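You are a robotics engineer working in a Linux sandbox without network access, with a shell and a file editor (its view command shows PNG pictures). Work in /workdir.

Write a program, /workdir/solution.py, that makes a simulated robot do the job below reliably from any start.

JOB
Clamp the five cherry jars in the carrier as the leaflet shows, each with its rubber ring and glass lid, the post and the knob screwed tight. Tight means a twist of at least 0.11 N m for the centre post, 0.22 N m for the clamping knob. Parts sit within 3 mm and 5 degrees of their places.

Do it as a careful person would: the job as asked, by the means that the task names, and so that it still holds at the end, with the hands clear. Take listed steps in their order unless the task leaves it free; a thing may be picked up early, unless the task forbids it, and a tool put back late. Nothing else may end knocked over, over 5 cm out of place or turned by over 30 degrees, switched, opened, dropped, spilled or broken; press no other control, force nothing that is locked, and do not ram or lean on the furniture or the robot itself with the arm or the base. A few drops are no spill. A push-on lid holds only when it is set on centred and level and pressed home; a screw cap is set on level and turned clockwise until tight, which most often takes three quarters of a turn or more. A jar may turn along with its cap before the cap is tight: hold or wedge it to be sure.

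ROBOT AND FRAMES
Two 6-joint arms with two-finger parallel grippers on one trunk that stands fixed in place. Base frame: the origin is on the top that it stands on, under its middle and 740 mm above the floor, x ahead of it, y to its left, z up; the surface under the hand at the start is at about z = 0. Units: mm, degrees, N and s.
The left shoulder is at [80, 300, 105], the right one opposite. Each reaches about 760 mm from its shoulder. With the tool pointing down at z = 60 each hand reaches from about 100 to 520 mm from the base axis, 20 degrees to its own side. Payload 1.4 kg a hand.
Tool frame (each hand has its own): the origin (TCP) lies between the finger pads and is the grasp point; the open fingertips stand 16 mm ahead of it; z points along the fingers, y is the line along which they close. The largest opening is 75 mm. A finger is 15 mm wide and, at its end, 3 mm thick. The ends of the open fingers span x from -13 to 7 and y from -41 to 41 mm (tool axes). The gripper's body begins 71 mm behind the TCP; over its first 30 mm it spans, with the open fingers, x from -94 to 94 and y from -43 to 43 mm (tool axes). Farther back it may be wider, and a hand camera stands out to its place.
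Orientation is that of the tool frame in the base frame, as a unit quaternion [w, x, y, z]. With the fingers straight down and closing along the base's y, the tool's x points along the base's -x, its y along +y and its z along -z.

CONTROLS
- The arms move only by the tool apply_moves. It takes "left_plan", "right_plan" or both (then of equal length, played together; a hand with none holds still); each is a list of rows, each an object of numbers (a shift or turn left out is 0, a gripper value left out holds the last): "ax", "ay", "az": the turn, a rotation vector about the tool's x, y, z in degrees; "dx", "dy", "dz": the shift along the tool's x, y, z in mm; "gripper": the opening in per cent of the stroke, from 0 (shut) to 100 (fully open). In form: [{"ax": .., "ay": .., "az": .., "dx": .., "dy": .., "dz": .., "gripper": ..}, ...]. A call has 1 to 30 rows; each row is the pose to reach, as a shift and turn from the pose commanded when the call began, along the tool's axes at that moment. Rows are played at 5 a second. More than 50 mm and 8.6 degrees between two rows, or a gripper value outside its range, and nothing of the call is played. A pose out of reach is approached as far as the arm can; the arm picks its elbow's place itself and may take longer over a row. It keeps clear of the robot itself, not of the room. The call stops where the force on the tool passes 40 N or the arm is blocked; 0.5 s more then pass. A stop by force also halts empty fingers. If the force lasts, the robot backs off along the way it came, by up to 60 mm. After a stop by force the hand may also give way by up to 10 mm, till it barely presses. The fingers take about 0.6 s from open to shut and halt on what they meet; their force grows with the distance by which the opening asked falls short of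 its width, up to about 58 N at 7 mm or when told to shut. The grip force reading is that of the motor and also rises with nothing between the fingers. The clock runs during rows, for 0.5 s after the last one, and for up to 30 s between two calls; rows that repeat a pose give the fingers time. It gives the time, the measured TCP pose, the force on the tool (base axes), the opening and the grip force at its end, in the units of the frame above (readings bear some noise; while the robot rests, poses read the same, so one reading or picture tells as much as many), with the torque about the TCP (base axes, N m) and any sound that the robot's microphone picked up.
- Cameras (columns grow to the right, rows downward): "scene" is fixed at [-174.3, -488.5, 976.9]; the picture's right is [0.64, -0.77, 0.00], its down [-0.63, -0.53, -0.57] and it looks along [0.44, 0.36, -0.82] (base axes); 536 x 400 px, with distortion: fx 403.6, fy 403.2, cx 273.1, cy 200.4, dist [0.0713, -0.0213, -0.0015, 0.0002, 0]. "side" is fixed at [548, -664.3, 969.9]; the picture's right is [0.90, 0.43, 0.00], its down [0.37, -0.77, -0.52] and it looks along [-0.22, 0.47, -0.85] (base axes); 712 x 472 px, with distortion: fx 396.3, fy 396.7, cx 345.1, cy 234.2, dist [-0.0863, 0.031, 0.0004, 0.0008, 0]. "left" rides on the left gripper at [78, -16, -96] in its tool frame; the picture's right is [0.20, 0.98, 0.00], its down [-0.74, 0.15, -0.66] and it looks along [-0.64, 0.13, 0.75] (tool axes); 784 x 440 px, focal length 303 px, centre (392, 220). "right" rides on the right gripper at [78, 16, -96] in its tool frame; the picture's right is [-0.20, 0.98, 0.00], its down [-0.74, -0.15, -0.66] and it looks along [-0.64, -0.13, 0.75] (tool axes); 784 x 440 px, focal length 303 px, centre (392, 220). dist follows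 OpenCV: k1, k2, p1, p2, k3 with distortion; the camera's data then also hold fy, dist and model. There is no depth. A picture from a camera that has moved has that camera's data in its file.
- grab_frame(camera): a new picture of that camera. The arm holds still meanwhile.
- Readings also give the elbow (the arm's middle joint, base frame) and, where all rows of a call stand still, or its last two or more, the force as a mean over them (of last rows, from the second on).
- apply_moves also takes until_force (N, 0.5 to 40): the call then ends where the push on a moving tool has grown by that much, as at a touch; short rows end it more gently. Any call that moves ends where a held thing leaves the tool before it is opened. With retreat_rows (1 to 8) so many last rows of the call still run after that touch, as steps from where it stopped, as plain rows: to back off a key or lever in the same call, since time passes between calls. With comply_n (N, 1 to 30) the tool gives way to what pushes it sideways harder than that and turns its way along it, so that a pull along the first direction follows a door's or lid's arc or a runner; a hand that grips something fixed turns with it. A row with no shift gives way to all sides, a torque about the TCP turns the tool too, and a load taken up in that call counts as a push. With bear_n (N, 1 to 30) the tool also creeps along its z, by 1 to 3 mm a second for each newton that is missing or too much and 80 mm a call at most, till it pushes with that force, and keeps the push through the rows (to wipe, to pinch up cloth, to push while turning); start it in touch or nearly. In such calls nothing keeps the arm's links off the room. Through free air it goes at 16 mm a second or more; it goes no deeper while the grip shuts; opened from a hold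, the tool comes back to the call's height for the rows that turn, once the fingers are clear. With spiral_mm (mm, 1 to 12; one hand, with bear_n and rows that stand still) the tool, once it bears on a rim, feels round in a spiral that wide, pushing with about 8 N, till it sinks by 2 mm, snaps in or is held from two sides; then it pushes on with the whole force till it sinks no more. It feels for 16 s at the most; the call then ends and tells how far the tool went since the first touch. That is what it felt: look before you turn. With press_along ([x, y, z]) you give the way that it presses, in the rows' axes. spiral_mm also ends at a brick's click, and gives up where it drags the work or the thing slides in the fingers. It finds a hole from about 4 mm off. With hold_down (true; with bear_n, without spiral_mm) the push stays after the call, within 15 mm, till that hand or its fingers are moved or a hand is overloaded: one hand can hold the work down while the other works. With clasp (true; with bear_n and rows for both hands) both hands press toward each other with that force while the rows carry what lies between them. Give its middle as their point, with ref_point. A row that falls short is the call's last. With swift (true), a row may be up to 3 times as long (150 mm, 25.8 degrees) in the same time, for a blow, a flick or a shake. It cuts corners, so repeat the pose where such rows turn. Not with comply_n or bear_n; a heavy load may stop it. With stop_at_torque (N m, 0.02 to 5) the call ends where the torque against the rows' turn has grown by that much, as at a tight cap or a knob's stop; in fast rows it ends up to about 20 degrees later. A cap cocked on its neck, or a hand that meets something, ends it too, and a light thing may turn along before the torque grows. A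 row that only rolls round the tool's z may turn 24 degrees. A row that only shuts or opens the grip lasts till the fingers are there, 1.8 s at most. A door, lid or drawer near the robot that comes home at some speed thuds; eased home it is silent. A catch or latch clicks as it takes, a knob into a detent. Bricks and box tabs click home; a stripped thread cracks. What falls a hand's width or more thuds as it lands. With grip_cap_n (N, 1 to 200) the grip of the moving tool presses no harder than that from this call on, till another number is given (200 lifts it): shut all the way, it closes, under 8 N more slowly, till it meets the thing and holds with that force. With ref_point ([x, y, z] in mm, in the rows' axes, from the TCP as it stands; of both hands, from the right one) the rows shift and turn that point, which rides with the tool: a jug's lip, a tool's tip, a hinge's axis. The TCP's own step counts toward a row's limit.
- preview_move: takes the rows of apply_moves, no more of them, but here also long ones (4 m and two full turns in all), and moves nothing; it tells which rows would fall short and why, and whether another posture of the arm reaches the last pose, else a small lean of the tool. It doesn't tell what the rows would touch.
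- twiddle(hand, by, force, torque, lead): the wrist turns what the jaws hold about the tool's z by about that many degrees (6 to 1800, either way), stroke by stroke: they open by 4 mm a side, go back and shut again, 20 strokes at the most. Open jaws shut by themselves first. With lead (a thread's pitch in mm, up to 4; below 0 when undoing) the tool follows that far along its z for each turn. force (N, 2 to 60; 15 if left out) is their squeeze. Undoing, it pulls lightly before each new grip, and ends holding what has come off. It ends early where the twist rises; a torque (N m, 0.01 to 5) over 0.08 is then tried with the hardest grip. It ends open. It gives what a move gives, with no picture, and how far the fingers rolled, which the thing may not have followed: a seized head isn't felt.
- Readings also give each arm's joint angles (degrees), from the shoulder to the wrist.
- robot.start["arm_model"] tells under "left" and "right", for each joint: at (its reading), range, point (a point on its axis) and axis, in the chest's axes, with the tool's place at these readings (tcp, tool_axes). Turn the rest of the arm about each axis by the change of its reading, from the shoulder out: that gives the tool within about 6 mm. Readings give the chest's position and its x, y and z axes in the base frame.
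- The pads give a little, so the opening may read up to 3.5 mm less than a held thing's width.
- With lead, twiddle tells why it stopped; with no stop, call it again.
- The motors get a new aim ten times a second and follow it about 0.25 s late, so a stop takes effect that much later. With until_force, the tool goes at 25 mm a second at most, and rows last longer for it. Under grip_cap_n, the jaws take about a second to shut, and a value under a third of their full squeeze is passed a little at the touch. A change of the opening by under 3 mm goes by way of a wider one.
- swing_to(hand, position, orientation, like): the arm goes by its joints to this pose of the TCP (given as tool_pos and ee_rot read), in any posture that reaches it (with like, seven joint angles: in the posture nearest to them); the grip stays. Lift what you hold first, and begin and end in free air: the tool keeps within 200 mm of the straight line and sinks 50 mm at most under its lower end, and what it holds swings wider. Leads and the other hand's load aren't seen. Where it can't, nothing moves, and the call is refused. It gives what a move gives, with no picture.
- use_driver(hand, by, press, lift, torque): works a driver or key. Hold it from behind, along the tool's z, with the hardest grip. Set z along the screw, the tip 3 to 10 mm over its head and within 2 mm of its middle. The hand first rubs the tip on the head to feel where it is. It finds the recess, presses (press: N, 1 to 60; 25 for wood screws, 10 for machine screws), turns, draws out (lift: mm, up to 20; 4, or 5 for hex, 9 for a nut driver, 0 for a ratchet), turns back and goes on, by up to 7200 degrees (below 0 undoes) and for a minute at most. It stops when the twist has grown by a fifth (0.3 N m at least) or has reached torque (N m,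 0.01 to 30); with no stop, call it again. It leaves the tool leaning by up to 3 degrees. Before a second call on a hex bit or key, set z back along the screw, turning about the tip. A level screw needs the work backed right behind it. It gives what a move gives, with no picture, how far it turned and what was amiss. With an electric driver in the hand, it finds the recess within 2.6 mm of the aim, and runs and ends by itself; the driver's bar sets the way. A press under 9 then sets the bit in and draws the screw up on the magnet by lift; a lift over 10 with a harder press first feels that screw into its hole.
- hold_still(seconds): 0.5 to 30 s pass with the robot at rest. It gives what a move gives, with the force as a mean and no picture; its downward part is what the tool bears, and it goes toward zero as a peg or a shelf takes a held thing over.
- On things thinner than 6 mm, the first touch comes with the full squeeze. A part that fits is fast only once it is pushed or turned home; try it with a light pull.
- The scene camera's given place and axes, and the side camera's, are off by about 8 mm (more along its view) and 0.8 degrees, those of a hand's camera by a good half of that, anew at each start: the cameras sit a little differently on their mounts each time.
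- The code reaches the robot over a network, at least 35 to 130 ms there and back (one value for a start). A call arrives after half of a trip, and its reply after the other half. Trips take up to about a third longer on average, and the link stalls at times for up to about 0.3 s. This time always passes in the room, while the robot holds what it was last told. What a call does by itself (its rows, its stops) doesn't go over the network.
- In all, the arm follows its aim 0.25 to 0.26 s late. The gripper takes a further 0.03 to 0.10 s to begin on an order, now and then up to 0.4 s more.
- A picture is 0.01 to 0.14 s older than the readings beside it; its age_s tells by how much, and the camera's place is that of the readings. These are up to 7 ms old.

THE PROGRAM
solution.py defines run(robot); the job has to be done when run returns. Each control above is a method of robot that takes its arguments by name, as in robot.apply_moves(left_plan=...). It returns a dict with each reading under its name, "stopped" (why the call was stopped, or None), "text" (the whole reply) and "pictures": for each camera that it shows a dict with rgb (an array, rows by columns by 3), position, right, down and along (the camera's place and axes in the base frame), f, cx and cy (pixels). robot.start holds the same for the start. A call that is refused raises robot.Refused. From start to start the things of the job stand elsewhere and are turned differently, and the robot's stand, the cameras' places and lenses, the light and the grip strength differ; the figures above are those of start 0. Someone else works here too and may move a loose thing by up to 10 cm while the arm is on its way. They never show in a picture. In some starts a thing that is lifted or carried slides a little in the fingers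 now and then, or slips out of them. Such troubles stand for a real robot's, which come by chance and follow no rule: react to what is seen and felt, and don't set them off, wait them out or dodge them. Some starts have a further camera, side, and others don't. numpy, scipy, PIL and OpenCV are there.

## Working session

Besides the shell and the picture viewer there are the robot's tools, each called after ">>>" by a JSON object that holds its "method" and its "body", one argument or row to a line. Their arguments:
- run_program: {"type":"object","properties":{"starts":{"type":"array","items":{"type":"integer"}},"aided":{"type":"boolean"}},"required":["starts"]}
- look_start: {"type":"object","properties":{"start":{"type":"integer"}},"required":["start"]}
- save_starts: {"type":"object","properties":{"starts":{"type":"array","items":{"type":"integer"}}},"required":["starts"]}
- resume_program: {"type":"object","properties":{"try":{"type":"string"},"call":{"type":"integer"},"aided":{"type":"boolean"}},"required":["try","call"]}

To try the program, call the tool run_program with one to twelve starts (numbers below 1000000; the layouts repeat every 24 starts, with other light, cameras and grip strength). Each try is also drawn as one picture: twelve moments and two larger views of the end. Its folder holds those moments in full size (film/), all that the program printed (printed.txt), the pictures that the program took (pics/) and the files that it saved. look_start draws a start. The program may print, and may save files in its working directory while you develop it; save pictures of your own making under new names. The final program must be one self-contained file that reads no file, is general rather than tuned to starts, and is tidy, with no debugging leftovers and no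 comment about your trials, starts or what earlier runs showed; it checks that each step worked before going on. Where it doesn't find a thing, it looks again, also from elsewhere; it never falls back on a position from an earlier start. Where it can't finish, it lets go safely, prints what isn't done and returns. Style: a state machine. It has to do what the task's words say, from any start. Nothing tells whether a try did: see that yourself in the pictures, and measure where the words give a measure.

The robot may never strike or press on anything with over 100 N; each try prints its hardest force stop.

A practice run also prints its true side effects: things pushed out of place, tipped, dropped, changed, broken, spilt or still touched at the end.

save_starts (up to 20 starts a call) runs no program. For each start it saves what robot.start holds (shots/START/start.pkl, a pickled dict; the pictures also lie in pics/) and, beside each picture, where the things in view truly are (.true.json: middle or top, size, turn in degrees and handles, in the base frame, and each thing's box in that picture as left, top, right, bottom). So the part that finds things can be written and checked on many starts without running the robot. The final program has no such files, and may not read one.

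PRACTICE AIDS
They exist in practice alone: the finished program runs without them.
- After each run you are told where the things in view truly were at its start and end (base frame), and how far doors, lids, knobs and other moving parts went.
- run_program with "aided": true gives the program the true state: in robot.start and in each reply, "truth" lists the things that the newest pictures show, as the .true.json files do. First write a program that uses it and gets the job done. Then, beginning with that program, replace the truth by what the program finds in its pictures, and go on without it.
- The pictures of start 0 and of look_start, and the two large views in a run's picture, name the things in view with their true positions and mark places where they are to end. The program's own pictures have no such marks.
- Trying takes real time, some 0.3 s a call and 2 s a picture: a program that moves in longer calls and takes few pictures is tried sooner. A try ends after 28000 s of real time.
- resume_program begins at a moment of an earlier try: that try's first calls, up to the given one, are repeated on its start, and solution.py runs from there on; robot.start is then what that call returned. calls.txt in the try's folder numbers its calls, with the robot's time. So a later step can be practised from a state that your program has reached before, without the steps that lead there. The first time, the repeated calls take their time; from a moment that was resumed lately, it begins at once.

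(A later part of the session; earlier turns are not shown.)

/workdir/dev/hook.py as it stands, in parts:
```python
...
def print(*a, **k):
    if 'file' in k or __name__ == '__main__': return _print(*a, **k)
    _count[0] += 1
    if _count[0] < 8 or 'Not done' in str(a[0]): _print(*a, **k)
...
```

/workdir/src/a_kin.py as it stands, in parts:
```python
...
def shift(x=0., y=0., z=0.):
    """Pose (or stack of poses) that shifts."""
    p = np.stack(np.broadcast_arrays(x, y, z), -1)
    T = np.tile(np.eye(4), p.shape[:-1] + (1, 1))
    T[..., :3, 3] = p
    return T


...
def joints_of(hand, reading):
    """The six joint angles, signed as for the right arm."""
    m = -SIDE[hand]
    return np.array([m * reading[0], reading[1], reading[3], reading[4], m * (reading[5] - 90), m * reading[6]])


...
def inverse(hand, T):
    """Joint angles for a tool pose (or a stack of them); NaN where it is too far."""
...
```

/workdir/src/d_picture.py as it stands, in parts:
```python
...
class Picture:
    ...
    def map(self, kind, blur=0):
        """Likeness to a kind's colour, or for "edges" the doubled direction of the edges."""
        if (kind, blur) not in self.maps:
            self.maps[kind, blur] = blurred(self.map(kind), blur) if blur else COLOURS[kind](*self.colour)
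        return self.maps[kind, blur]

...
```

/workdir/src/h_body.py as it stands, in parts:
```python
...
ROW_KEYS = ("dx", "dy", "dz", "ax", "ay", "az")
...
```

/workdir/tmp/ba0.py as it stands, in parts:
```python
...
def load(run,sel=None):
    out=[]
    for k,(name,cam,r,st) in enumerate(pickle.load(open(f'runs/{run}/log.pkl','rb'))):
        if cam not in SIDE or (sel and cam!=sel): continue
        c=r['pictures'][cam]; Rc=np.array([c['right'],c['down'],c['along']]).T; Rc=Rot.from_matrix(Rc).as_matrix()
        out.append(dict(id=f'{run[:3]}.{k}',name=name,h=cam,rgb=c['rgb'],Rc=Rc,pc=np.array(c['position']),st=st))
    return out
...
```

```bash
cd /workdir && cat src/e_belief.py src/f_scene.py
```

```text
# ---------------------------------------------------------------- what is believed about arms and things

class Belief:
    """Kalman filter over small errors. Each owner has some slots and takes its corrections itself."""

    def __init__(self):
        self.covariance = np.zeros((0, 0))
        self.owners = []

    def enrol(self, owner, count):
        self.owners.append(owner)
        self.covariance = np.pad(self.covariance, (0, count))
        return np.arange(len(self.covariance) - count, len(self.covariance))

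    def dismiss(self, owner):
        self.owners.remove(owner)
        self.covariance = np.delete(np.delete(self.covariance, owner.slots, 0), owner.slots, 1)
        for other in self.owners:
            other.slots = other.slots - len(owner.slots) * (other.slots[0] > owner.slots[0])

    def age(self, slots, keep, noise):
        """Keep so much of the old errors in these slots and add new ones."""
        self.covariance[slots] *= keep
        self.covariance[:, slots] *= keep
        self.covariance[np.ix_(slots, slots)] += noise

    def spread(self, A):
        return A @ self.covariance @ A.T

    def update(self, A, information, pull):
        cross = self.covariance @ A.T
        gain = cross @ np.linalg.inv(np.eye(len(A)) + information @ A @ cross)
        self.covariance -= gain @ information @ cross.T
        self.covariance = (self.covariance + self.covariance.T) / 2
        correction = gain @ pull
        for owner in self.owners:
            owner.correct(correction[owner.slots])


class Arm:
    """Where a tool truly is, given its motors' readings."""

    # Joint zeros, joint gains, sag under weight, shift and tilt of the base, shift of the tool, and a passing rest.
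    ZERO, GAIN, SAG, BASE, TOOL, REST = (slice(6 * i, 6 * i + 6) for i in range(6))
    MEAN = np.array([0, .45, .5, .5, 0, 0, 0, 0, 0, 0, -.3, 0, 0, 0, 0, 0, 0, 0,
                     3, 0, -.5, 0, -.9, 0, 0, 0, 0, 0, 0, 0, 0, 0, 0, 0, 0, 0])
    SIGMA = np.array([.6, .6, .7, 2.2, 2, 2.2, .15, .3, .3, .3, .3, .2, 0, .5, .5, 1, 1.5, 0,
                      12, 8, 2.5, .25, .4, 0, .7, .7, .9, .15, .15, .1, .7, .7, .7, .22, .22, .18])
    USUAL = np.array([0., 24.7, 75., 80., 0., 0.])

    def __init__(self, belief, hand):
        self.belief, self.hand, self.errors = belief, hand, self.MEAN.astype(float)
        self.slots = belief.enrol(self, len(self.MEAN))
        self.q, self.gap, self.bears, self.held = self.USUAL, 75., 0., None
        self.mount, self.tints, self.barred = nominal_mount(hand), [], np.zeros((0, 6))
        self.usual_levers = self.levers(self.USUAL)
        belief.age(self.slots, 0, np.diag(self.SIGMA ** 2))

    def trust_usual_posture(self):
        """The readings are about right for the TCP's place in the usual posture."""
        read = forward(self.hand, self.USUAL)
        A = (adjoint(shift(*-read[:3, 3])) @ self.jacobian(self.USUAL))[:3]
        self.belief.update(A, np.eye(3) / 2.5 ** 2, (read - self.true_pose(self.USUAL))[:3, 3] / 2.5 ** 2)

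    def correct(self, correction):
        self.errors = self.errors + correction

    def axes(self, q):
        """Direction of each joint's axis, a point on it, and the tool's pose."""
        frames = links(self.hand, q)
        directions = [sign * frame[..., :3, axis] for frame, axis, sign
                      in zip(frames, (Z, Y, Y, Y, X, Z), (1, 1, 1, 1, -1, -1))]
        return np.stack(directions, -2), np.stack([frame[..., :3, 3] for frame in frames[:6]], -2), frames[6]

    def levers(self, q):
        """Lever of the hand's weight about each joint, in units of 300 mm."""
        directions, origins, tool = self.axes(q)
        return np.cross(apply(tool, np.array([[-40., 0., -90.]])) - origins, directions)[..., 2] / 300

    def terms(self, q):
        return np.ones_like(q), np.radians(q - self.USUAL), self.levers(q) - self.usual_levers

    def joint_errors(self, q):
        return sum(term * self.errors[part] for term, part in zip(self.terms(q), (self.ZERO, self.GAIN, self.SAG)))

    def outer_errors(self):
        """Small poses before and after the chain of joints."""
        base = shift(*base_of(self.hand))
        return base @ pose_of(self.errors[self.BASE]) @ inv(base), pose_of(self.errors[self.TOOL] + self.errors[self.REST])

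    def true_links(self, q):
        before, after = self.outer_errors()
        frames = [before @ frame for frame in links(self.hand, q + self.joint_errors(q))]
        return frames[:6] + [frames[6] @ after]

    def true_pose(self, q):
        return self.true_links(q)[6]

    def joints_for(self, T):
        """The readings at which the tool truly is at T."""
        before, after = self.outer_errors()
        q = inverse(self.hand, inv(before) @ T @ inv(after))
        return q - self.joint_errors(q - self.errors[self.ZERO])

    @property
    def pose(self):
        return self.true_pose(self.q)

    @property
    def camera(self):
        return self.pose @ self.mount

    def jacobian(self, q=None):
        q = self.q if q is None else q
        directions, origins, tool = self.axes(q)
        turns = np.c_[np.radians(np.cross(origins, directions)), directions].T
        J = np.zeros((6, len(self.belief.covariance)))
        J[:, self.slots] = np.hstack([turns * term for term in self.terms(q)]
                                     + [adjoint(shift(*base_of(self.hand))), adjoint(tool), adjoint(tool)])
        return J

    def moved_to(self, q):
        keep = np.exp(-norm(q - self.q) / 20 - .02)
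        self.errors[self.REST] *= keep
        self.belief.age(self.slots[self.REST], keep, np.diag((1 - keep ** 2) * self.SIGMA[self.REST] ** 2))
        self.q = q


class Thing:
    """A part or other object; its pose is kept in the frame of what carries it (None for the table)."""

    def __init__(self, belief, kind, pose, sigma, parent=None):
        self.belief, self.kind = belief, kind
        self.slots = belief.enrol(self, 6)
        self.credit = 0.
        self.seen = self.strayed = self.placed = False
        self.put(pose, sigma, parent)

    def put(self, local, sigma, parent=None):
        """Start afresh at a pose in the parent's frame; sigma is along the parent's axes."""
        self.local, self.parent = local, parent
        self.belief.age(self.slots, 0, self.noise(sigma))

    def noise(self, sigma):
        A = np.kron(np.eye(2), self.local[:3, :3].T)
        return A @ np.diag(np.square(sigma)) @ A.T

    def loosen(self, sigma):
        self.belief.age(self.slots, 1, self.noise(sigma))

    def correct(self, correction):
        self.local = self.local @ pose_of(correction)

    @property
    def pose(self):
        return self.local if self.parent is None else self.parent.pose @ self.local

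    @property
    def at(self):
        return self.pose[:3, 3]

    def jacobian(self):
        J = np.zeros((6, len(self.belief.covariance))) if self.parent is None else self.parent.jacobian()
        J[:, self.slots] += adjoint(self.pose)
        return J


# ---------------------------------------------------------------- finding and following things in pictures

TABLE_STEP, TABLE_CORNER, TABLE_SIZE = 2.5, np.array([-120., -900.]), (370, 720)

# Per kind: height at which it shows best from above, inner and outer radius there, radius that tells its turn.
FOOTPRINTS = {"carrier": (22, 28, 34, POCKET_RADIUS), "ring": (2, 23, 29, 33), "lid": (9, 0, 27, 0),
              "star": (6, 0, 22, 45), "jar": (45, 0, 24, 0), "washer": (7, 0, 12, 0), "knob": (17, 0, 17, 0),
              "stand": (10, 0, 26, 0)}
# Spots on a ring's tab, beside and beyond it, and last on the ring's wall, with their weights.
TAB_SPOTS = np.array([[x, y, 1.5, 1 / 9] for x in (31, 33, 35) for y in (-4, 0, 4)]
                     + [[x, y, 1.5, -1 / 6] for x, y in ((32, -8), (35, -8), (32, 8), (35, 8), (42, -3), (42, 3))]
                     + [[25.75, 0, 3, 0]])


def flat(xy, yaw=0.):
    """Sigma of a thing that stays level on what it stands on."""
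    return [xy, xy, 0, 0, 0, yaw]


def from_above(image, camera, height):
    """The image laid onto a level plane, with x along its columns and y along its rows."""
    plane = inv(camera)[:3] @ np.array([[TABLE_STEP, 0, TABLE_CORNER[0]], [0, TABLE_STEP, TABLE_CORNER[1]],
                                        [0, 0, height], [0, 0, 1]])
    lens = np.array([[FOCAL, 0, CENTRE[0]], [0, FOCAL, CENTRE[1]], [0, 0, 1]])
    laid = cv2.warpPerspective(image, lens @ plane, TABLE_SIZE, flags=cv2.INTER_LINEAR | cv2.WARP_INVERSE_MAP)
    depth = plane[2, 0] * np.arange(TABLE_SIZE[0]) + plane[2, 1] * np.arange(TABLE_SIZE[1])[:, None] + plane[2, 2]
    return laid * ((depth > 40) & (depth < 640))


def band(inner, outer):
    """Averaging kernel over a circular band, and the direction of each of its cells."""
    reach = int(outer / TABLE_STEP) + 1
    y, x = np.mgrid[-reach:reach + 1, -reach:reach + 1] * TABLE_STEP
    cells = (np.hypot(x, y) >= inner) & (np.hypot(x, y) <= outer)
    return cells / cells.sum(), np.arctan2(y, x)


def candidates(picture, camera, kind, floor):
    """Poses at which the picture suggests a thing of this kind standing on that level, best first."""
    height, inner, outer, turn_radius = FOOTPRINTS[kind]
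    kernel, direction = band(inner, outer)
    yaws = np.arange(0, PERIOD[kind], 4.) if turn_radius else np.zeros(1)
    spokes = polar(turn_radius / TABLE_STEP, yaws[:, None] + np.arange(0, 360, PERIOD[kind] or 360)).transpose(1, 2, 0)
    if kind == "carrier":
        laid = from_above(np.log(picture.smooth.mean(2) + 40), camera, floor + height)
        gx, gy = cv2.Scharr(laid, -1, 1, 0) / 32, cv2.Scharr(laid, -1, 0, 1) / 32
        energy = gx ** 2 + gy ** 2 + 3e-4
        laid = (cv2.filter2D((gx ** 2 - gy ** 2) / energy, -1, kernel * np.cos(2 * direction))
                + cv2.filter2D(2 * gx * gy / energy, -1, kernel * np.sin(2 * direction)))
        laid = cv2.dilate(laid, np.ones((3, 3), np.uint8))
        response = np.max([np.mean([np.roll(laid, -np.round(spoke[::-1]).astype(int), (0, 1)) for spoke in five], 0)
                           for five in spokes], 0)
    else:
        laid = from_above(picture.map(kind) * ~picture.hidden, camera, floor + height)
        response = cv2.filter2D(laid, -1, kernel) - cv2.filter2D(laid, -1, band(outer + 5, outer + 12)[0])
    response = blurred(response, 1)
    peaks = np.argwhere((response == cv2.dilate(response, np.ones((17, 17), np.uint8))) & (response > .2))
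    for row, column in sorted(peaks, key=lambda peak: -response[tuple(peak)])[:2 + 2 * COUNT[kind]]:
        yaw = yaws[sample(laid, spokes + [column, row]).sum(1).argmax()]
        yield upright([*(TABLE_CORNER + TABLE_STEP * np.array([column, row])), floor], yaw)


LEAFLET_LEAN, LEAFLET_STEP = 29.5, 4.
# The leaflet's drawings: across, up, radius, darkness.
LEAFLET_BLOTS = [(-101, 52, 37, .5), (101, 52, 34, 1), (-152, 130, 28, .4), (-50, 133, 29, .6), (50, 112, 18, .6),
                 (152, 112, 16, .5), (150, 145, 11, 1.5), (-152, 222, 31, .6), (-52, 212, 23, .4), (50, 220, 28, .4),
                 (150, 220, 28, .3)] + [(across, 289, 9, .6) for across in range(-190, 90, 14)]


def find_leaflet(views):
    """Pose of the leaflet's lower edge, from (picture, camera pose) pairs."""
    up, across = np.mgrid[0:308:LEAFLET_STEP, -212:213:LEAFLET_STEP]
    pattern = np.max([darkness * (np.hypot(across - a, up - b) < radius) for a, b, radius, darkness in LEAFLET_BLOTS], 0)
    pattern = blurred(pattern.astype(np.float32), 1)
    pattern -= blurred(pattern, 6)
    maps = []
    for picture, camera in views:
        light, shown = np.clip(picture.colour[2], -1.5, .3), (~picture.hidden).astype(np.float32)
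        maps.append((np.dstack([blurred(light, 1), shown]), inv(camera)))
    lens = np.array([[FOCAL, 0, CENTRE[0]], [0, FOCAL, CENTRE[1]], [0, 0, 1]])
    grid = np.array([[0, 0, 0], [-LEAFLET_STEP, 0, 720], [0, LEAFLET_STEP, 0], [0, 0, 1]])

    def best_at(x, yaw):
        frame, total = upright([x, 0, 0], yaw), 0
        for image, view in maps:
            plane = view[:3] @ frame @ turn(Y, LEAFLET_LEAN) @ grid
            laid = cv2.warpPerspective(image, lens @ plane, (361, len(up)), flags=cv2.INTER_LINEAR | cv2.WARP_INVERSE_MAP)
            shown = (laid[..., 1] > .99) & (plane[2, 0] * np.arange(361) + plane[2, 1] * up[:, :1] / LEAFLET_STEP + plane[2, 2] > 60)
            shown = shown.astype(np.float32)
            total += shown * np.clip(blurred(laid[..., 0] * shown, 6) / (blurred(shown, 6) + 1e-6) - laid[..., 0], -.3, .3)
        scores = cv2.matchTemplate(total, pattern, cv2.TM_CCORR)[0]
        return scores.max() * (1 - .01 * abs(yaw)), x, yaw, frame @ shift(y=720 - 212 - LEAFLET_STEP * scores.argmax())
    best = max((best_at(x, 0) for x in range(400, 760, 12)), key=lambda hit: hit[0])
    for step in (2, 1):
        best = max((best_at(best[1] + 4 * step * i, best[2] + 2 * step * j) for i in (-1, 0, 1) for j in (-1, 0, 1)), key=lambda hit: hit[0])
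    return best[3]


def to_easel(leaflet, points):
    """Distance, or a little less, from points to the wedge that the leaflet stands as."""
    x, y, z = np.moveaxis(apply(inv(leaflet), points), -1, 0)
    sine, cosine = polar(1, LEAFLET_LEAN)[::-1]
    return np.maximum.reduce([z * sine - x * cosine - 4, np.abs(y) - 216, z - 275, x - 260])


class Scene:
    """The arms and things as far as the hand cameras have shown them."""

    def __init__(self):
        self.belief = Belief()
        self.arms = {hand: Arm(self.belief, hand) for hand in SIDE}
        for arm in self.arms.values():
            arm.trust_usual_posture()
        self.things, self.leaflet, self.rack = [], None, np.zeros((0, 4))

    def all(self, kind):
        return [thing for thing in self.things if thing.kind == kind]

    def one(self, kind):
        return next(iter(self.all(kind)), None)

    def wall(self):
        """How far ahead there is room for certain."""
        return max([690.] + [thing.at[0] + 45 for thing in self.things])

    def add(self, kind, pose, sigma, parent=None):
        self.things.append(Thing(self.belief, kind, pose, sigma, parent))
        return self.things[-1]

    def forget(self, thing):
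        for child in [other for other in self.things if other.parent is thing]:
            self.forget(child)
        self.things.remove(thing)
        self.belief.dismiss(thing)

    def picture_of(self, arm, rgb):
        picture = Picture(rgb, np.median(arm.tints, 0) if arm.tints else None)
        picture.hidden = finger_mask(arm.mount, arm.gap)
        return picture

    def link(self, arm, thing):
        """Matrix from the filter's errors to the step of a thing against the arm's camera."""
        return adjoint(inv(thing.pose)) @ (thing.jacobian() - arm.jacobian())

    def fit(self, arm, picture, kind, pose, covariance, skip=None, seed=0):
        view = inv(arm.camera)
        T = view @ pose
        middle, size = apply(T, np.array([[0, 0, HEIGHT[kind] / 2]]))[0], np.hypot(RADIUS[kind], HEIGHT[kind] / 2)
        others = []
        for other in self.things:
            if other is not skip and other.credit > .5:
                place = view @ other.pose
                centre = apply(place, np.array([[0, 0, HEIGHT[other.kind] / 2]]))[0]
                reach = np.hypot(RADIUS[other.kind], HEIGHT[other.kind] / 2)
                along = np.clip(centre @ middle / (middle @ middle), 0, 1)
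                if norm(centre - along * middle) < reach + size * along:
                    others.append((other.kind, place))
        return Fit(picture, kind, T, covariance, others, seed)

    def accept(self, arm, thing, fit):
        self.belief.update(self.link(arm, thing), fit.information, fit.pull)
        thing.credit = min(max(thing.credit, 0) + 2 * fit.quality * fit.outline.share, 4)
        thing.seen = True
        if thing.kind == "ring":
            self.find_tab(arm, fit.outline.picture, thing)

    def find_tab(self, arm, picture, ring):
        """Turn a ring to where the picture shows its tab; in the hand it can have turned only a little."""
        angles = np.arange(-25., 26) if ring is arm.held else np.arange(-180., 180)
        points = apply(inv(arm.camera) @ ring.pose @ turn(Z, angles), TAB_SPOTS[:, :3])
        shown = picture.shows(points.reshape(-1, 3)).reshape(len(angles), -1).all(1)
        red, blue = (sample(colour, project(points)) for colour in picture.colour[:2])
        wall = max(np.percentile(red[:, -1], 70), .75)
        scores = ramp(red, .6 * wall, .9 * wall) * ramp(blue, -.1, -.28) @ TAB_SPOTS[:, 3] * shown
        best = angles[scores.argmax()]
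        if scores.max() > max(.65, scores[np.abs(wrap(angles - best)) > 25].max(initial=0) + .25):
            angle = best + np.average(wrap(angles - best), weights=np.maximum(scores - .75 * scores.max(), 0))
            if abs(angle) > 2.5:
                ring.local = ring.local @ turn(Z, angle)
                ring.loosen(flat(0, 2))

    def measure(self, arm, picture, thing, doubt=None):
        """Fit a thing where it is expected, or within doubt (a covariance) of there if that fits clearly better."""
        covariance = self.belief.spread(self.link(arm, thing))
        fit = self.fit(arm, picture, thing.kind, thing.pose, covariance, thing)
        if doubt is not None and fit.in_view:
            rivals = [self.fit(arm, picture, thing.kind, thing.pose, covariance + doubt, thing, seed) for seed in range(8)]
            rival = max(rivals, key=lambda rival: rival.score * rival.good)
            if rival.good and rival.score > fit.score + .22:
                self.belief.age(thing.slots, 1, doubt)
                fit, thing.strayed = rival, norm(rival.step * [1, 1, 1, .6, .6, 0]) > 1.5
        if fit.good:
            self.accept(arm, thing, fit)
        elif fit.absent:
            thing.credit = min(thing.credit, 2 if doubt is None else 0) - 200 / max(norm(fit.outline.T[:3, 3]), 200)

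    def follow(self, arm, picture, doubts={}):
        """Measure all known things in the picture, the ones that show best first."""
        distance = {thing: norm(thing.at - arm.camera[:3, 3]) for thing in self.things}
        for thing in sorted(self.things, key=lambda thing: (distance[thing] - RADIUS[thing.kind]) * TRICKY.get(thing.kind, 1)):
            thing.seen = thing.strayed = False
            if shows_well(arm.camera, thing.at) or distance[thing] < 200:
                self.measure(arm, picture, thing, doubts.get(thing))

    def sight(self, arm, picture, kind):
        """Guess and fit for each thing of a kind that stands loose in the picture and was not seen there yet."""
        floors = [0.] if kind != "ring" else [RACK_HEIGHT] if self.leaflet is None else [RACK_HEIGHT, 0.]
        for floor in floors:
            for pose in candidates(picture, arm.camera, kind, floor):
                taken = any(thing.seen and overlap(kind, pose, thing) for thing in self.things)
                if not taken and self.possible(arm, pose[:3, 3]):
                    doubt = np.add(flat(7 if kind == "jar" else 4, 4 * bool(PERIOD[kind])), [0, 0, 4, 1, 1, 0])
                    stale = next((thing for thing in self.all(kind) if overlap(kind, pose, thing)), None)
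                    fit = self.fit(arm, picture, kind, pose, np.diag(doubt ** 2), stale)
                    if fit.good and fit.outline.share > .5:
                        yield pose, fit

    def discover(self, arm, picture, kinds):
        """Add the things of these kinds that the picture shows and that are not known yet."""
        for kind in kinds:
            for pose, fit in self.sight(arm, picture, kind):
                self.accept(arm, self.add(kind, pose, unplaced(kind)), fit)

    def missed(self, kind):
        """The loose things of a kind that the pictures no longer bear out."""
        return [thing for thing in self.all(kind)
                if thing.credit < .5 and not (thing.seen or thing.placed or isinstance(thing.parent, Arm))]

    def refind(self, arm, picture):
        """Take what shows in a new place for the nearest thing of its kind that is missed."""
        for kind in [kind for kind in FOOTPRINTS if self.missed(kind) or len(self.all(kind)) < COUNT[kind]]:
            for pose, fit in self.sight(arm, picture, kind):
                there = [thing for thing in self.all(kind) if overlap(kind, pose, thing)]
                if not there and len(self.all(kind)) < COUNT[kind]:
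                    there = [self.add(kind, pose, unplaced(kind))]
                thing = min(there or self.missed(kind), key=lambda thing: norm(thing.at - pose[:3, 3]), default=None)
                if thing and not thing.placed and thing is not arm.held:
                    self.move(thing, pose)
                    self.accept(arm, thing, fit)

    def move(self, thing, pose):
        """Put a thing elsewhere on the table; what it carries is taken to have turned as little as may be."""
        change = yaw_of(pose) - yaw_of(thing.pose)
        for child in [other for other in self.things if other.parent is thing]:
            child.local = turn(Z, wrap(change, PERIOD[thing.kind] or 1) - change) @ child.local
        thing.put(pose, unplaced(thing.kind))

    def possible(self, arm, point):
        """Whether a place is within reach, in good view, and clear of the robot's feet and the leaflet."""
        reach = min(norm((point - base_of(hand))[:2]) for hand in SIDE)
        ray = np.linspace(arm.camera[:3, 3], point, 30)
        return (70 < reach < 720 and norm(point[:2]) > 65 and shows_well(arm.camera, point)
                and (self.leaflet is None or to_easel(self.leaflet, ray).min() > 0))

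    def prune(self, spare=0):
        """Forget the loose things that are least borne out where they overlap others or are too many."""
        kept = []
        for thing in sorted(self.things, key=lambda thing: (thing.parent is None, -thing.credit)):
            many = sum(other.kind == thing.kind for other in kept) >= COUNT[thing.kind] + spare * (thing.credit > 0)
            clash = any(overlap(thing.kind, thing.pose, other) for other in kept if other.parent is None)
            if thing.parent is None and (many or clash):
                self.forget(thing)
            else:
                kept.append(thing)

    def survey(self, shots):
        """Build the scene from (arm, joint angles, image): find the things, then measure them all afresh."""
        start = self.belief.covariance.copy()
        for arm in self.arms.values():
            images = [rgb for owner, _, rgb in shots if owner is arm]
            arm.tints, arm.mount = [Picture(rgb).tint for rgb in images], find_mount(arm.hand, images, arm.gap)
        for arm, q, rgb in shots:
            arm.moved_to(q)
            picture = self.picture_of(arm, rgb)
            self.follow(arm, picture)
            self.discover(arm, picture, FOOTPRINTS)
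            self.prune(spare=3)
        self.leaflet = find_leaflet((self.picture_of(arm, rgb), arm.true_pose(q) @ arm.mount) for arm, q, rgb in shots)
        for thing in [thing for thing in self.things if to_easel(self.leaflet, thing.at[None])[0] < -10]:
            self.forget(thing)
        self.prune(spare=1)
        self.belief.covariance = np.pad(start / 2, (0, len(self.belief.covariance) - len(start)))
        for thing in self.things:
            thing.put(thing.local, flat(8, 3 * bool(PERIOD[thing.kind])))
            thing.credit = min(thing.credit, .6)
        for arm, q, rgb in shots:
            arm.moved_to(q)
            self.follow(arm, self.picture_of(arm, rgb))
        self.prune()
        rings = np.array(sorted((ring.at for ring in self.all("ring")), key=lambda at: at[1]))
        if len(rings) > 1:
            along = (rings[-1] - rings[0]) / norm(rings[-1] - rings[0])
            self.rack = np.array([[*at[:2], 17, RACK_HEIGHT]
                                  for at in segment(rings[0] - 30 * along, rings[-1] + 30 * along, 10)[0]])


def unplaced(kind):
    return np.add(flat(50, 30 * bool(PERIOD[kind])), [0, 0, .1, .05, .05, 0])


def shows_well(camera, point):
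    """Whether a place is near enough, and seen steeply enough, to be measured."""
    ray = point - camera[:3, 3]
    return norm(ray) < 540 and -ray[2] > .3 * norm(ray) and ray @ camera[:3, 2] > 0


def overlap(kind, pose, thing):
    """Whether a thing of this kind at this pose would stand in another one's place."""
    radii = [min(RADIUS[k], 30) if k == "star" else RADIUS[k] for k in (kind, thing.kind)]
    return norm((pose[:3, 3] - thing.at)[:2]) < .8 * sum(radii) and thing.at[2] < 40
```

```bash
cd /workdir && cat dev/hook.py; cat dev/tr.py; cat dev/x2.py; cat tmp/n7.py; ls runs | tail -14; ls runs/025_start63 | head -30
```

```text
# ================= DEV HOOKS =================
import pickle, time, os, io, traceback, gzip
np.set_printoptions(precision=1, suppress=True, linewidth=170)
class _P(pickle.Pickler):
    def persistent_id(s, o):
        if isinstance(o, type) and o.__name__ in ('Scene','Belief','Arm','Thing','Body','Job','Plan','Place','Grip','State','Stroke') : return o.__name__
        if isinstance(o, Counted): return 'ROBOT'
class _U(pickle.Unpickler):
    def persistent_load(s, n): return globals().get(n)
def dump(o, f):
    with open(f, 'wb') as h: _P(h).dump(o)
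def undump(f): return _U(open(f, 'rb')).load()
Thing.placed = Thing.strayed = False; Job.twisted = []; Arm.bears = 0.; Arm.barred = np.zeros((0, 6))
JOB = None; VERBOSE = 1
def fmt(v, d=1): return '[' + ' '.join(f'{x:.{d}f}' for x in np.ravel(v)) + ']'
def rel():
    j = JOB
    if j is None or j.arm is None or j.thing is None or j.thing not in j.scene.things: return ''
    if j.statename in ('approach', 'grasp') and j.arm.held is None: return 'hand' + fmt(difference(j.arm.pose, j.taking()))
    if j.statename in ('straddle', 'tighten', 'twist'):
        if j.stroke is None: return ''
        c = j.thing.parent; d = inv(upright(j.thing.at)) @ j.arm.pose @ inv(j.stroke.grasp)
        return f'hand{fmt(d[:3, 3])} yaw {yaw_of(d):.0f} z {j.thing.local[2, 3]:.1f} carrier{fmt([*c.at[:2], yaw_of(c.pose)])}'
    if j.place is None or j.statename == 'search': return ''
    T = inv(j.place.pose) @ j.thing.pose
    return 'rel' + fmt(T[:3, 3]) + f' tilt {tilt_of(T):.1f} yaw {yaw_of(T):.0f}'
class Counted:
    def __init__(s, r, n=0): s.r = r; s.n = n; s.start = r.start; s.Refused = r.Refused; s.last = r.start; s.log = []; s.truth = r.start.get('truth'); s.kw = None
    def __getattr__(s, k):
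        f = getattr(s.r, k)
        def g(**kw):
            out = f(**kw); s.n += 1
            if k != 'grab_frame': s.last = out; s.kw = kw
            s.truth = out.get('truth') or s.truth
            s.log.append((s.n, k, kw, {a: b for a, b in out.items() if a != 'pictures'}))
            return out
        return g
def _wrap_epoch(name):
    f = getattr(Thing, name)
    def g(s, *a, **k):
        s.epoch = getattr(s, 'epoch', 0) + 1; s.uid = getattr(s, 'uid', None) or time.time_ns()
        return f(s, *a, **k)
    setattr(Thing, name, g)
_wrap_epoch('put'); _wrap_epoch('loosen')
def note(*a):
    with open('trace.txt', 'a') as f: print(*a, file=f)
_take = Body.take
def take(s, r):
    out = _take(s, r)
    if JOB is not None and JOB.arm is not None and getattr(s.robot, 'kw', None):
        h = JOB.arm.hand; kw = s.robot.kw; s.robot.kw = None
        more = ' | '.join(l for l in r['text'].split('\n') if not l.startswith(('left_', 'right_', 'chest', 'time', 'stopped', 'left joints', 'right joints', 'truth')))
        note(' ', s.robot.n, f"{len(kw.get(h + '_plan', []))}r", rel(), 'F' + fmt(r[h + '_force'], 0), f"Tz {r[h + '_ft_torque'][2]:.2f} gap {r[h + '_finger_gap']:.1f}/{r[h + '_gripper_force']:.0f}",
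             *[k for k in kw if k not in (h + '_plan', 'grip_cap_n')], ('STOP ' + r['stopped'][:110]) if r['stopped'] else '', more[:200])
    return out
Body.take = take
_picture_of = Scene.picture_of
def picture_of(s, arm, shot):
    if JOB is not None and s.leaflet is not None:
        small = cv2.imencode('.png', shot, [cv2.IMWRITE_PNG_COMPRESSION, 1])[1]
        dump((s, arm.hand, small, JOB.statename + ' ' + (JOB.thing.kind if JOB.thing else '')), f'look{JOB.body.robot.n:04d}.pkl')
    return _picture_of(s, arm, shot)
Scene.picture_of = picture_of
_look = Job.look
def look(s, *a, **k):
    out = _look(s, *a, **k)
    t = s.thing
    note(' ', s.body.robot.n, 'LOOK', 'seen' if t is not None and t.seen else 'UNSEEN', *['STRAYED-' + u.kind for u in s.scene.things if u.strayed], rel(), ''.join(u.kind[0].upper() if u.placed else u.kind[0] for u in s.scene.things if u.seen), 'inhand' + fmt(vector_of(t.local @ s.grasp_pose)) if t is not None and t is s.arm.held else '')
    return out
Job.look = look
_step = Job.step
STOP = lambda job, state: job.body.robot.n > getattr(job, 'n0', 0) + 1250
def step(s, state):
    global JOB
    JOB = s; s.statename = state.value; n = s.body.robot.n
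    if state.value != 'survey':
        dump((s, n, state.value), f'ck{n:04d}_{state.value}.pkl')
        if STOP(s, state): note('STOPPED AT', n, state.value); return None
    t = s.thing
    more = ''
    if state.value in ('tighten', 'twist'): more = f"{s.arm.hand} pitch {np.degrees(np.arccos(-s.stroke.grasp[2, 2])):.0f} {s.stroke.first:.0f}..{s.stroke.last:.0f}"
    if state.value == 'approach':
        g = s.grasp_pose; more = f"{s.arm.hand} at {fmt(t.at, 0)} pitch {np.degrees(np.arccos(-g[2, 2])):.0f} -> {'SPOT' if s.place.holder is None else ''}{fmt(s.place.pose[:3, 3], 0)}"
    note(n, state.value.upper(), t.kind if t and state.value != 'choose' else '', more, f"t={s.body.reply['time']:.0f} cpu={time.process_time():.0f}")
    try:
        out = _step(s, state)
        if state.value == 'check' and s.place.holder is not None: note('OFFSET', t.seen, fmt(offset_of(t, s.place)), truth_of(t.kind if t.kind != 'jar' else 'cherry'))
        if state.value == 'twist': note('OFFSET twist', round(yaw_of(s.twisted[-1].local)), round(yaw_of(s.twisted[-1].pose)), truth_of('ring'))
        return out
    except Trouble as e: note('TROUBLE', e); raise
Job.step = step
def truth_of(kind):
    return ' '.join(f"{fmt(t['centre'], 0)}y{t['yaw']:.0f}t{t['tilt']:.0f}" for t in JOB.body.robot.truth or [] if kind in t['name'] and norm(np.array(t['centre'][:2]) - JOB.thing.at[:2]) < 30)
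def launch(robot, ck=None, state=None, prepare=None):
    if ck is None: job, state = Job(Counted(robot)), State.SURVEY
    else:
        job, n, name = undump('/workdir/runs/' + ck); job.body.robot = Counted(robot, n); job.body.take(robot.start); state = State(state or name)
    job.n0 = job.body.robot.n
    if prepare: prepare(job)
    try: job.run(state)
    except Exception: note(traceback.format_exc()); print(traceback.format_exc()[-600:])
    finally: pickle.dump(job.body.robot.log, open('log.pkl', 'wb'))
_print = print; _count = [0]
def print(*a, **k):
    if 'file' in k or __name__ == '__main__': return _print(*a, **k)
    _count[0] += 1
    if _count[0] < 8 or 'Not done' in str(a[0]): _print(*a, **k)
def run(robot): launch(robot)
import sys,glob,re
run=glob.glob(f'/workdir/runs/{sys.argv[1]}*')[0]; lo,hi=map(int,sys.argv[2].split('-')); on=False
for l in open(run+'/trace.txt'):
    m=re.match(r'\s*(\d+) ',l)
    if m: on=lo<=int(m[1])<=hi
    if on: print(re.sub(r' +',' ',re.sub(r'stopped in row|; the commanded pose.*| cpu=\d+|stop_at_torque','',l.rstrip()))[:170])
def run(robot): launch(robot, ck='020_start28/ck0671_choose.pkl')
exec(open('dev/load.py').read())
import collections,re
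c=collections.Counter(); ex={}
for f in glob.glob('runs/0[12]*_start*/log.pkl'):
    try: L=pickle.load(open(f,'rb'))
    except Exception as e: continue
    for n,k,kw,r in L:
        if k!='apply_moves': continue
        more=[l for l in r['text'].split('\n') if not l.startswith(('left_','right_','chest','time','left joints','right joints','truth'))]
        key=(re.sub(r'[\d.-]+','N',str(r['stopped']))[:90], re.sub(r'(N, )+','',re.sub(r'[\d.-]+','N','|'.join(more)))[:200])
        c[key]+=1; ex[key]=(f,n,list(r.keys()),more)
for k,v in c.most_common(25): print(v,k,ex[k][:2])
print(ex[k][2])
023_start24
024_start28
025_start48
025_start50
025_start53
025_start59
025_start60
025_start63
025_start64
025_start65
025_start67
025_start68
025_start69
025_start70
calls.txt
ck0044_approach.pkl
ck0044_choose.pkl
ck0048_grasp.pkl
ck0056_carry.pkl
ck0062_seat.pkl
ck0090_release.pkl
ck0092_check.pkl
ck0093_choose.pkl
ck0093_straddle.pkl
ck0097_tighten.pkl
ck0157_approach.pkl
ck0157_choose.pkl
ck0161_grasp.pkl
ck0169_carry.pkl
ck0175_seat.pkl
ck0183_release.pkl
ck0185_check.pkl
ck0186_choose.pkl
ck0188_approach.pkl
ck0192_grasp.pkl
ck0199_carry.pkl
ck0205_seat.pkl
ck0221_release.pkl
ck0223_check.pkl
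ck0224_choose.pkl
ck0225_approach.pkl
ck0229_recover.pkl
ck0231_recover.pkl
ck0233_recover.pkl
```

```bash
cd /workdir && for s in 63 64 53 59; do echo "=== $s"; grep -n -E "TROUBLE" runs/025_start$s/trace.txt | head -8; done
```

```text
=== 63
216:TROUBLE the arm falls short of a pose
220:TROUBLE the arm falls short of a pose
224:TROUBLE the arm falls short of a pose
228:TROUBLE the arm falls short of a pose
232:TROUBLE the arm falls short of a pose
236:TROUBLE the arm falls short of a pose
240:TROUBLE the arm falls short of a pose
244:TROUBLE the arm falls short of a pose
=== 64
601:TROUBLE the arm falls short of a pose
610:TROUBLE the arm falls short of a pose
614:TROUBLE the arm falls short of a pose
618:TROUBLE the arm falls short of a pose
622:TROUBLE the arm falls short of a pose
626:TROUBLE the arm falls short of a pose
630:TROUBLE the arm falls short of a pose
634:TROUBLE the arm falls short of a pose
=== 53
225:TROUBLE the arm falls short of a pose
239:TROUBLE the arm falls short of a pose
253:TROUBLE the arm falls short of a pose
267:TROUBLE the arm falls short of a pose
281:TROUBLE the arm falls short of a pose
336:TROUBLE the arm falls short of a pose
350:TROUBLE the arm falls short of a pose
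354:TROUBLE the arm falls short of a pose
=== 59
591:TROUBLE stopped in row 5 (right hand): the held thing left the tool; the commanded pose is now the measured one
673:TROUBLE the arm falls short of a pose
682:TROUBLE the arm falls short of a pose
```

```bash
cd /workdir && cat > tmp/q1.py <<'E'
exec(open('dev/load.py').read())
import sys,re
run=sys.argv[1]; lo,hi=map(int,sys.argv[2].split('-'))
L=pickle.load(open(f'runs/{run}/log.pkl','rb'))
for n,k,kw,r in L:
    if lo<=n<=hi and k=='apply_moves':
        h='left' if 'left_plan' in kw else 'right'
        rows=kw[h+'_plan']
        more=[l for l in r['text'].split('\n') if not l.startswith(('left_','right_','chest','time','left joints','right joints','truth'))]
        read = shift(*r[h + "_tool_pos"]); read[:3, :3] = Rotation.from_quat(np.roll(r[h + "_ee_rot"], -1)).as_matrix()
        print(n,h,len(rows),'last',np.round([rows[-1][a] for a in ROW_KEYS],1),'pos',r[h+'_tool_pos'],'q',np.round(joints_of(h,r[h+'_joint angles']),1),'ik',np.round(inverse(h,read),1),'F',r[h+'_force'])
        print('     ',' | '.join(more)[:500])
E
timeout 100 python tmp/q1.py 025_start63 222-240; python dev/tr.py 025_start63 222-236
```

```text
222 left 2 last [ 0. -0. -0. -0. -0.  0.] pos [350.3, 16.9, 63.0] q [ -37.3   29.5   81.8   70.8    2.2 -104.8] ik [ -37.4   29.5   81.8   70.8    2.2 -104.9] F [-1.0, 0.8, -1.7]
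      
223 left 8 last [  1.   2. -48.   0.   0.   0.] pos [350.7, 16.9, 108.8] q [ -37.3   28.8   72.4   80.6    2.2 -104.7] ik [ -37.3   28.9   72.3   80.7    2.3 -104.7] F [-0.3, 0.7, -1.3]
      
225 left 18 last [-409.3  275.9 -209.1   10.8  -46.6   20.6] pos [265.5, 502.3, 317.8] q [ 44.4 -14.   78.7  71.   -0.4  -0.5] ik [ 44.4 -14.   78.6  71.   -0.4  -0.5] F [0.5, -0.3, -2.6]
      
226 right 30 last [ 473.8  411.1 -236.7   57.8   31.1  129.2] pos [200.8, 143.9, 151.5] q [ 77.4  36.8  50.3  83.9  -1.  -98.9] ik [ 77.4  36.7  50.5  83.9  -0.9 -98.9] F [-1.9, -5.2, -1.3]
      
227 right 2 last [-15.9  -5.4   5.   -0.6  -0.4  -3.6] pos [184.6, 149.1, 146.3] q [  79.4   37.3   50.6   84.    -1.1 -100.8] ik [  79.4   37.2   50.8   83.9   -1.2 -100.9] F [-0.4, 1.1, 1.0]
      
229 right 6 last [-90.8 -21.1  28.4  -2.9  -2.1 -19.6] pos [117.8, 166.8, 125.9] q [  87.7   38.8   52.7   82.8   -1.1 -107.1] ik [  87.7   38.8   52.7   82.8   -1.1 -107. ] F [0.5, 1.9, 1.1]
      right hand out of reach, approached as far as the arm can: row 4 (row 4: the arm would meet the other arm; short by 17.0 mm and 3.0 degrees)
230 right 2 last [ 0.  0.  0.  0. -0. -0.] pos [117.8, 166.8, 125.8] q [  87.7   38.8   52.7   82.8   -1.1 -107.1] ik [  87.7   38.7   52.8   82.7   -1.1 -107.1] F [-0.1, 1.7, 0.3]
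      
231 right 11 last [ -0.3  -3.1 -45.1   0.4  13.7  -0. ] pos [117.8, 166.7, 125.8] q [  87.7   38.8   52.7   82.8   -1.1 -107.1] ik [  87.7   38.7   52.8   82.7   -1.1 -107.1] F [-0.9, 2.5, 1.0]
      right hand out of reach, approached as far as the arm can: row 2 (row 2: the arm would meet the other arm; short by 8.0 mm and 2.0 degrees)
232 right 2 last [ 0.  0. -0.  0. -0.  0.] pos [117.8, 166.7, 125.8] q [  87.7   38.8   52.7   82.8   -1.1 -107.1] ik [  87.7   38.7   52.8   82.7   -1.1 -107.1] F [-0.3, 2.2, 0.3]
      
233 right 11 last [ -0.3  -3.1 -45.1   0.4  13.7  -0. ] pos [117.8, 166.7, 125.7] q [  87.7   38.8   52.7   82.8   -1.1 -107.1] ik [  87.7   38.7   52.9   82.7   -1.1 -107.1] F [0.3, 1.3, 0.9]
      right hand out of reach, approached as far as the arm can: row 2 (row 2: the arm would meet the other arm; short by 7.0 mm and 2.0 degrees)
234 right 2 last [ 0.  0. -0. -0. -0.  0.] pos [117.8, 166.7, 125.7] q [  87.7   38.8   52.7   82.8   -1.1 -107.1] ik [  87.7   38.7   52.9   82.7   -1.1 -107.1] F [0.2, 1.3, 0.5]
      
235 right 11 last [ -0.3  -3.1 -45.1   0.4  13.7  -0. ] pos [117.8, 166.7, 125.7] q [  87.7   38.8   52.7   82.8   -1.1 -107.1] ik [  87.7   38.7   52.9   82.7   -1.1 -107.1] F [-0.4, 1.8, 1.4]
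      right hand out of reach, approached as far as the arm can: row 2 (row 2: the arm would meet the other arm; short by 7.0 mm and 2.0 degrees)
236 right 2 last [ 0.  0. -0. -0. -0.  0.] pos [117.8, 166.7, 125.7] q [  87.7   38.8   52.7   82.8   -1.1 -107.1] ik [  87.7   38.7   52.9   82.7   -1.1 -107.1] F [0.4, 1.6, 0.8]
      
237 right 11 last [ -0.3  -3.1 -45.1   0.4  13.7  -0. ] pos [117.8, 166.7, 125.7] q [  87.7   38.8   52.7   82.8   -1.1 -107.1] ik [  87.7   38.7   52.9   82.7   -1.1 -107.1] F [0.0, 1.2, 1.7]
      right hand out of reach, approached as far as the arm can: row 2 (row 2: the arm would meet the other arm; short by 8.0 mm and 2.0 degrees)
238 right 2 last [ 0.  0. -0. -0. -0.  0.] pos [117.8, 166.7, 125.7] q [  87.7   38.8   52.7   82.8   -1.1 -107.1] ik [  87.7   38.7   52.9   82.7   -1.1 -107.1] F [-0.2, 0.2, 1.0]
      
239 right 11 last [ -0.3  -3.1 -45.1   0.4  13.7  -0. ] pos [117.8, 166.7, 125.7] q [  87.7   38.8   52.7   82.8   -1.1 -107.1] ik [  87.7   38.7   52.9   82.7   -1.1 -107.1] F [-0.1, 1.2, 1.1]
      right hand out of reach, approached as far as the arm can: row 2 (row 2: the arm would meet the other arm; short by 8.0 mm and 2.0 degrees)
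240 right 2 last [ 0.  0. -0. -0. -0.  0.] pos [117.8, 166.7, 125.6] q [  87.7   38.8   52.7   82.8   -1.1 -107.1] ik [  87.7   38.7   52.9   82.7   -1.1 -107.1] F [-0.4, 1.6, 0.7]
      
 222 2r rel[-0.3 -1.9 3.4] tilt 0.3 yaw -72 F[-1 1 -2] Tz 0.02 gap 66.4/0
 223 8r rel[0.0 -0.0 -0.0] tilt 0.0 yaw 0 F[-0 1 -1] Tz 0.01 gap 66.4/0
223 CHECK jar t=438
 224 LOOK seen rel[-0.8 -0.4 0.5] tilt 0.1 yaw 0 crjrrrjP
OFFSET True [0.9 0.5 0.1 0.0] [346 12 46]y-24t0
224 CHOOSE t=438
 225 18r rel[-66.0 -0.0 -8.0] tilt 0.0 yaw -72 F[0 -0 -3] Tz 0.02 gap 66.4/0
225 APPROACH jar right at [116 160 -0] pitch 0 -> [274 -12 8] t=444
 226 30r hand[101.7 -29.9 93.0 4.2 -0.1 -23.5] F[-2 -5 -1] Tz 0.01 gap 75.0/0
 227 2r hand[86.1 -24.8 87.8 3.3 0.2 -19.6] F[-0 1 1] Tz -0.01 gap 75.0/0
 228 LOOK seen hand[87.7 -24.6 88.9 3.2 0.0 -19.7] ljj
 229 6r hand[22.7 -7.0 68.1 0.9 0.0 -5.3] F[0 2 1] Tz -0.02 gap 75.0/0 right hand out of reach, approached as far as the arm can: row 4 (row 4: the arm would meet the oth
TROUBLE the arm falls short of a pose
229 RECOVER jar t=454
 230 2r rel[229.0 -46.1 -7.8] tilt 0.1 yaw -144 F[-0 2 0] Tz 0.02 gap 75.0/0
 231 11r rel[229.0 -46.1 -7.8] tilt 0.1 yaw -144 F[-1 2 1] Tz 0.00 gap 75.0/0 right hand out of reach, approached as far as the arm can: row 2 (row 2: the arm would meet 
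TROUBLE the arm falls short of a pose
231 RECOVER jar t=456
 232 2r rel[229.0 -46.1 -7.8] tilt 0.1 yaw -144 F[-0 2 0] Tz -0.02 gap 75.0/0
 233 11r rel[229.0 -46.1 -7.8] tilt 0.1 yaw -144 F[0 1 1] Tz -0.03 gap 75.0/0 right hand out of reach, approached as far as the arm can: row 2 (row 2: the arm would meet 
TROUBLE the arm falls short of a pose
233 RECOVER jar t=458
 234 2r rel[229.0 -46.1 -7.8] tilt 0.1 yaw -144 F[0 1 0] Tz -0.03 gap 75.0/0
 235 11r rel[229.0 -46.1 -7.8] tilt 0.1 yaw -144 F[-0 2 1] Tz 0.02 gap 75.0/0 right hand out of reach, approached as far as the arm can: row 2 (row 2: the arm would meet 
TROUBLE the arm falls short of a pose
235 RECOVER jar t=460
 236 2r rel[229.0 -46.1 -7.8] tilt 0.1 yaw -144 F[0 2 1] Tz 0.01 gap 75.0/0
```

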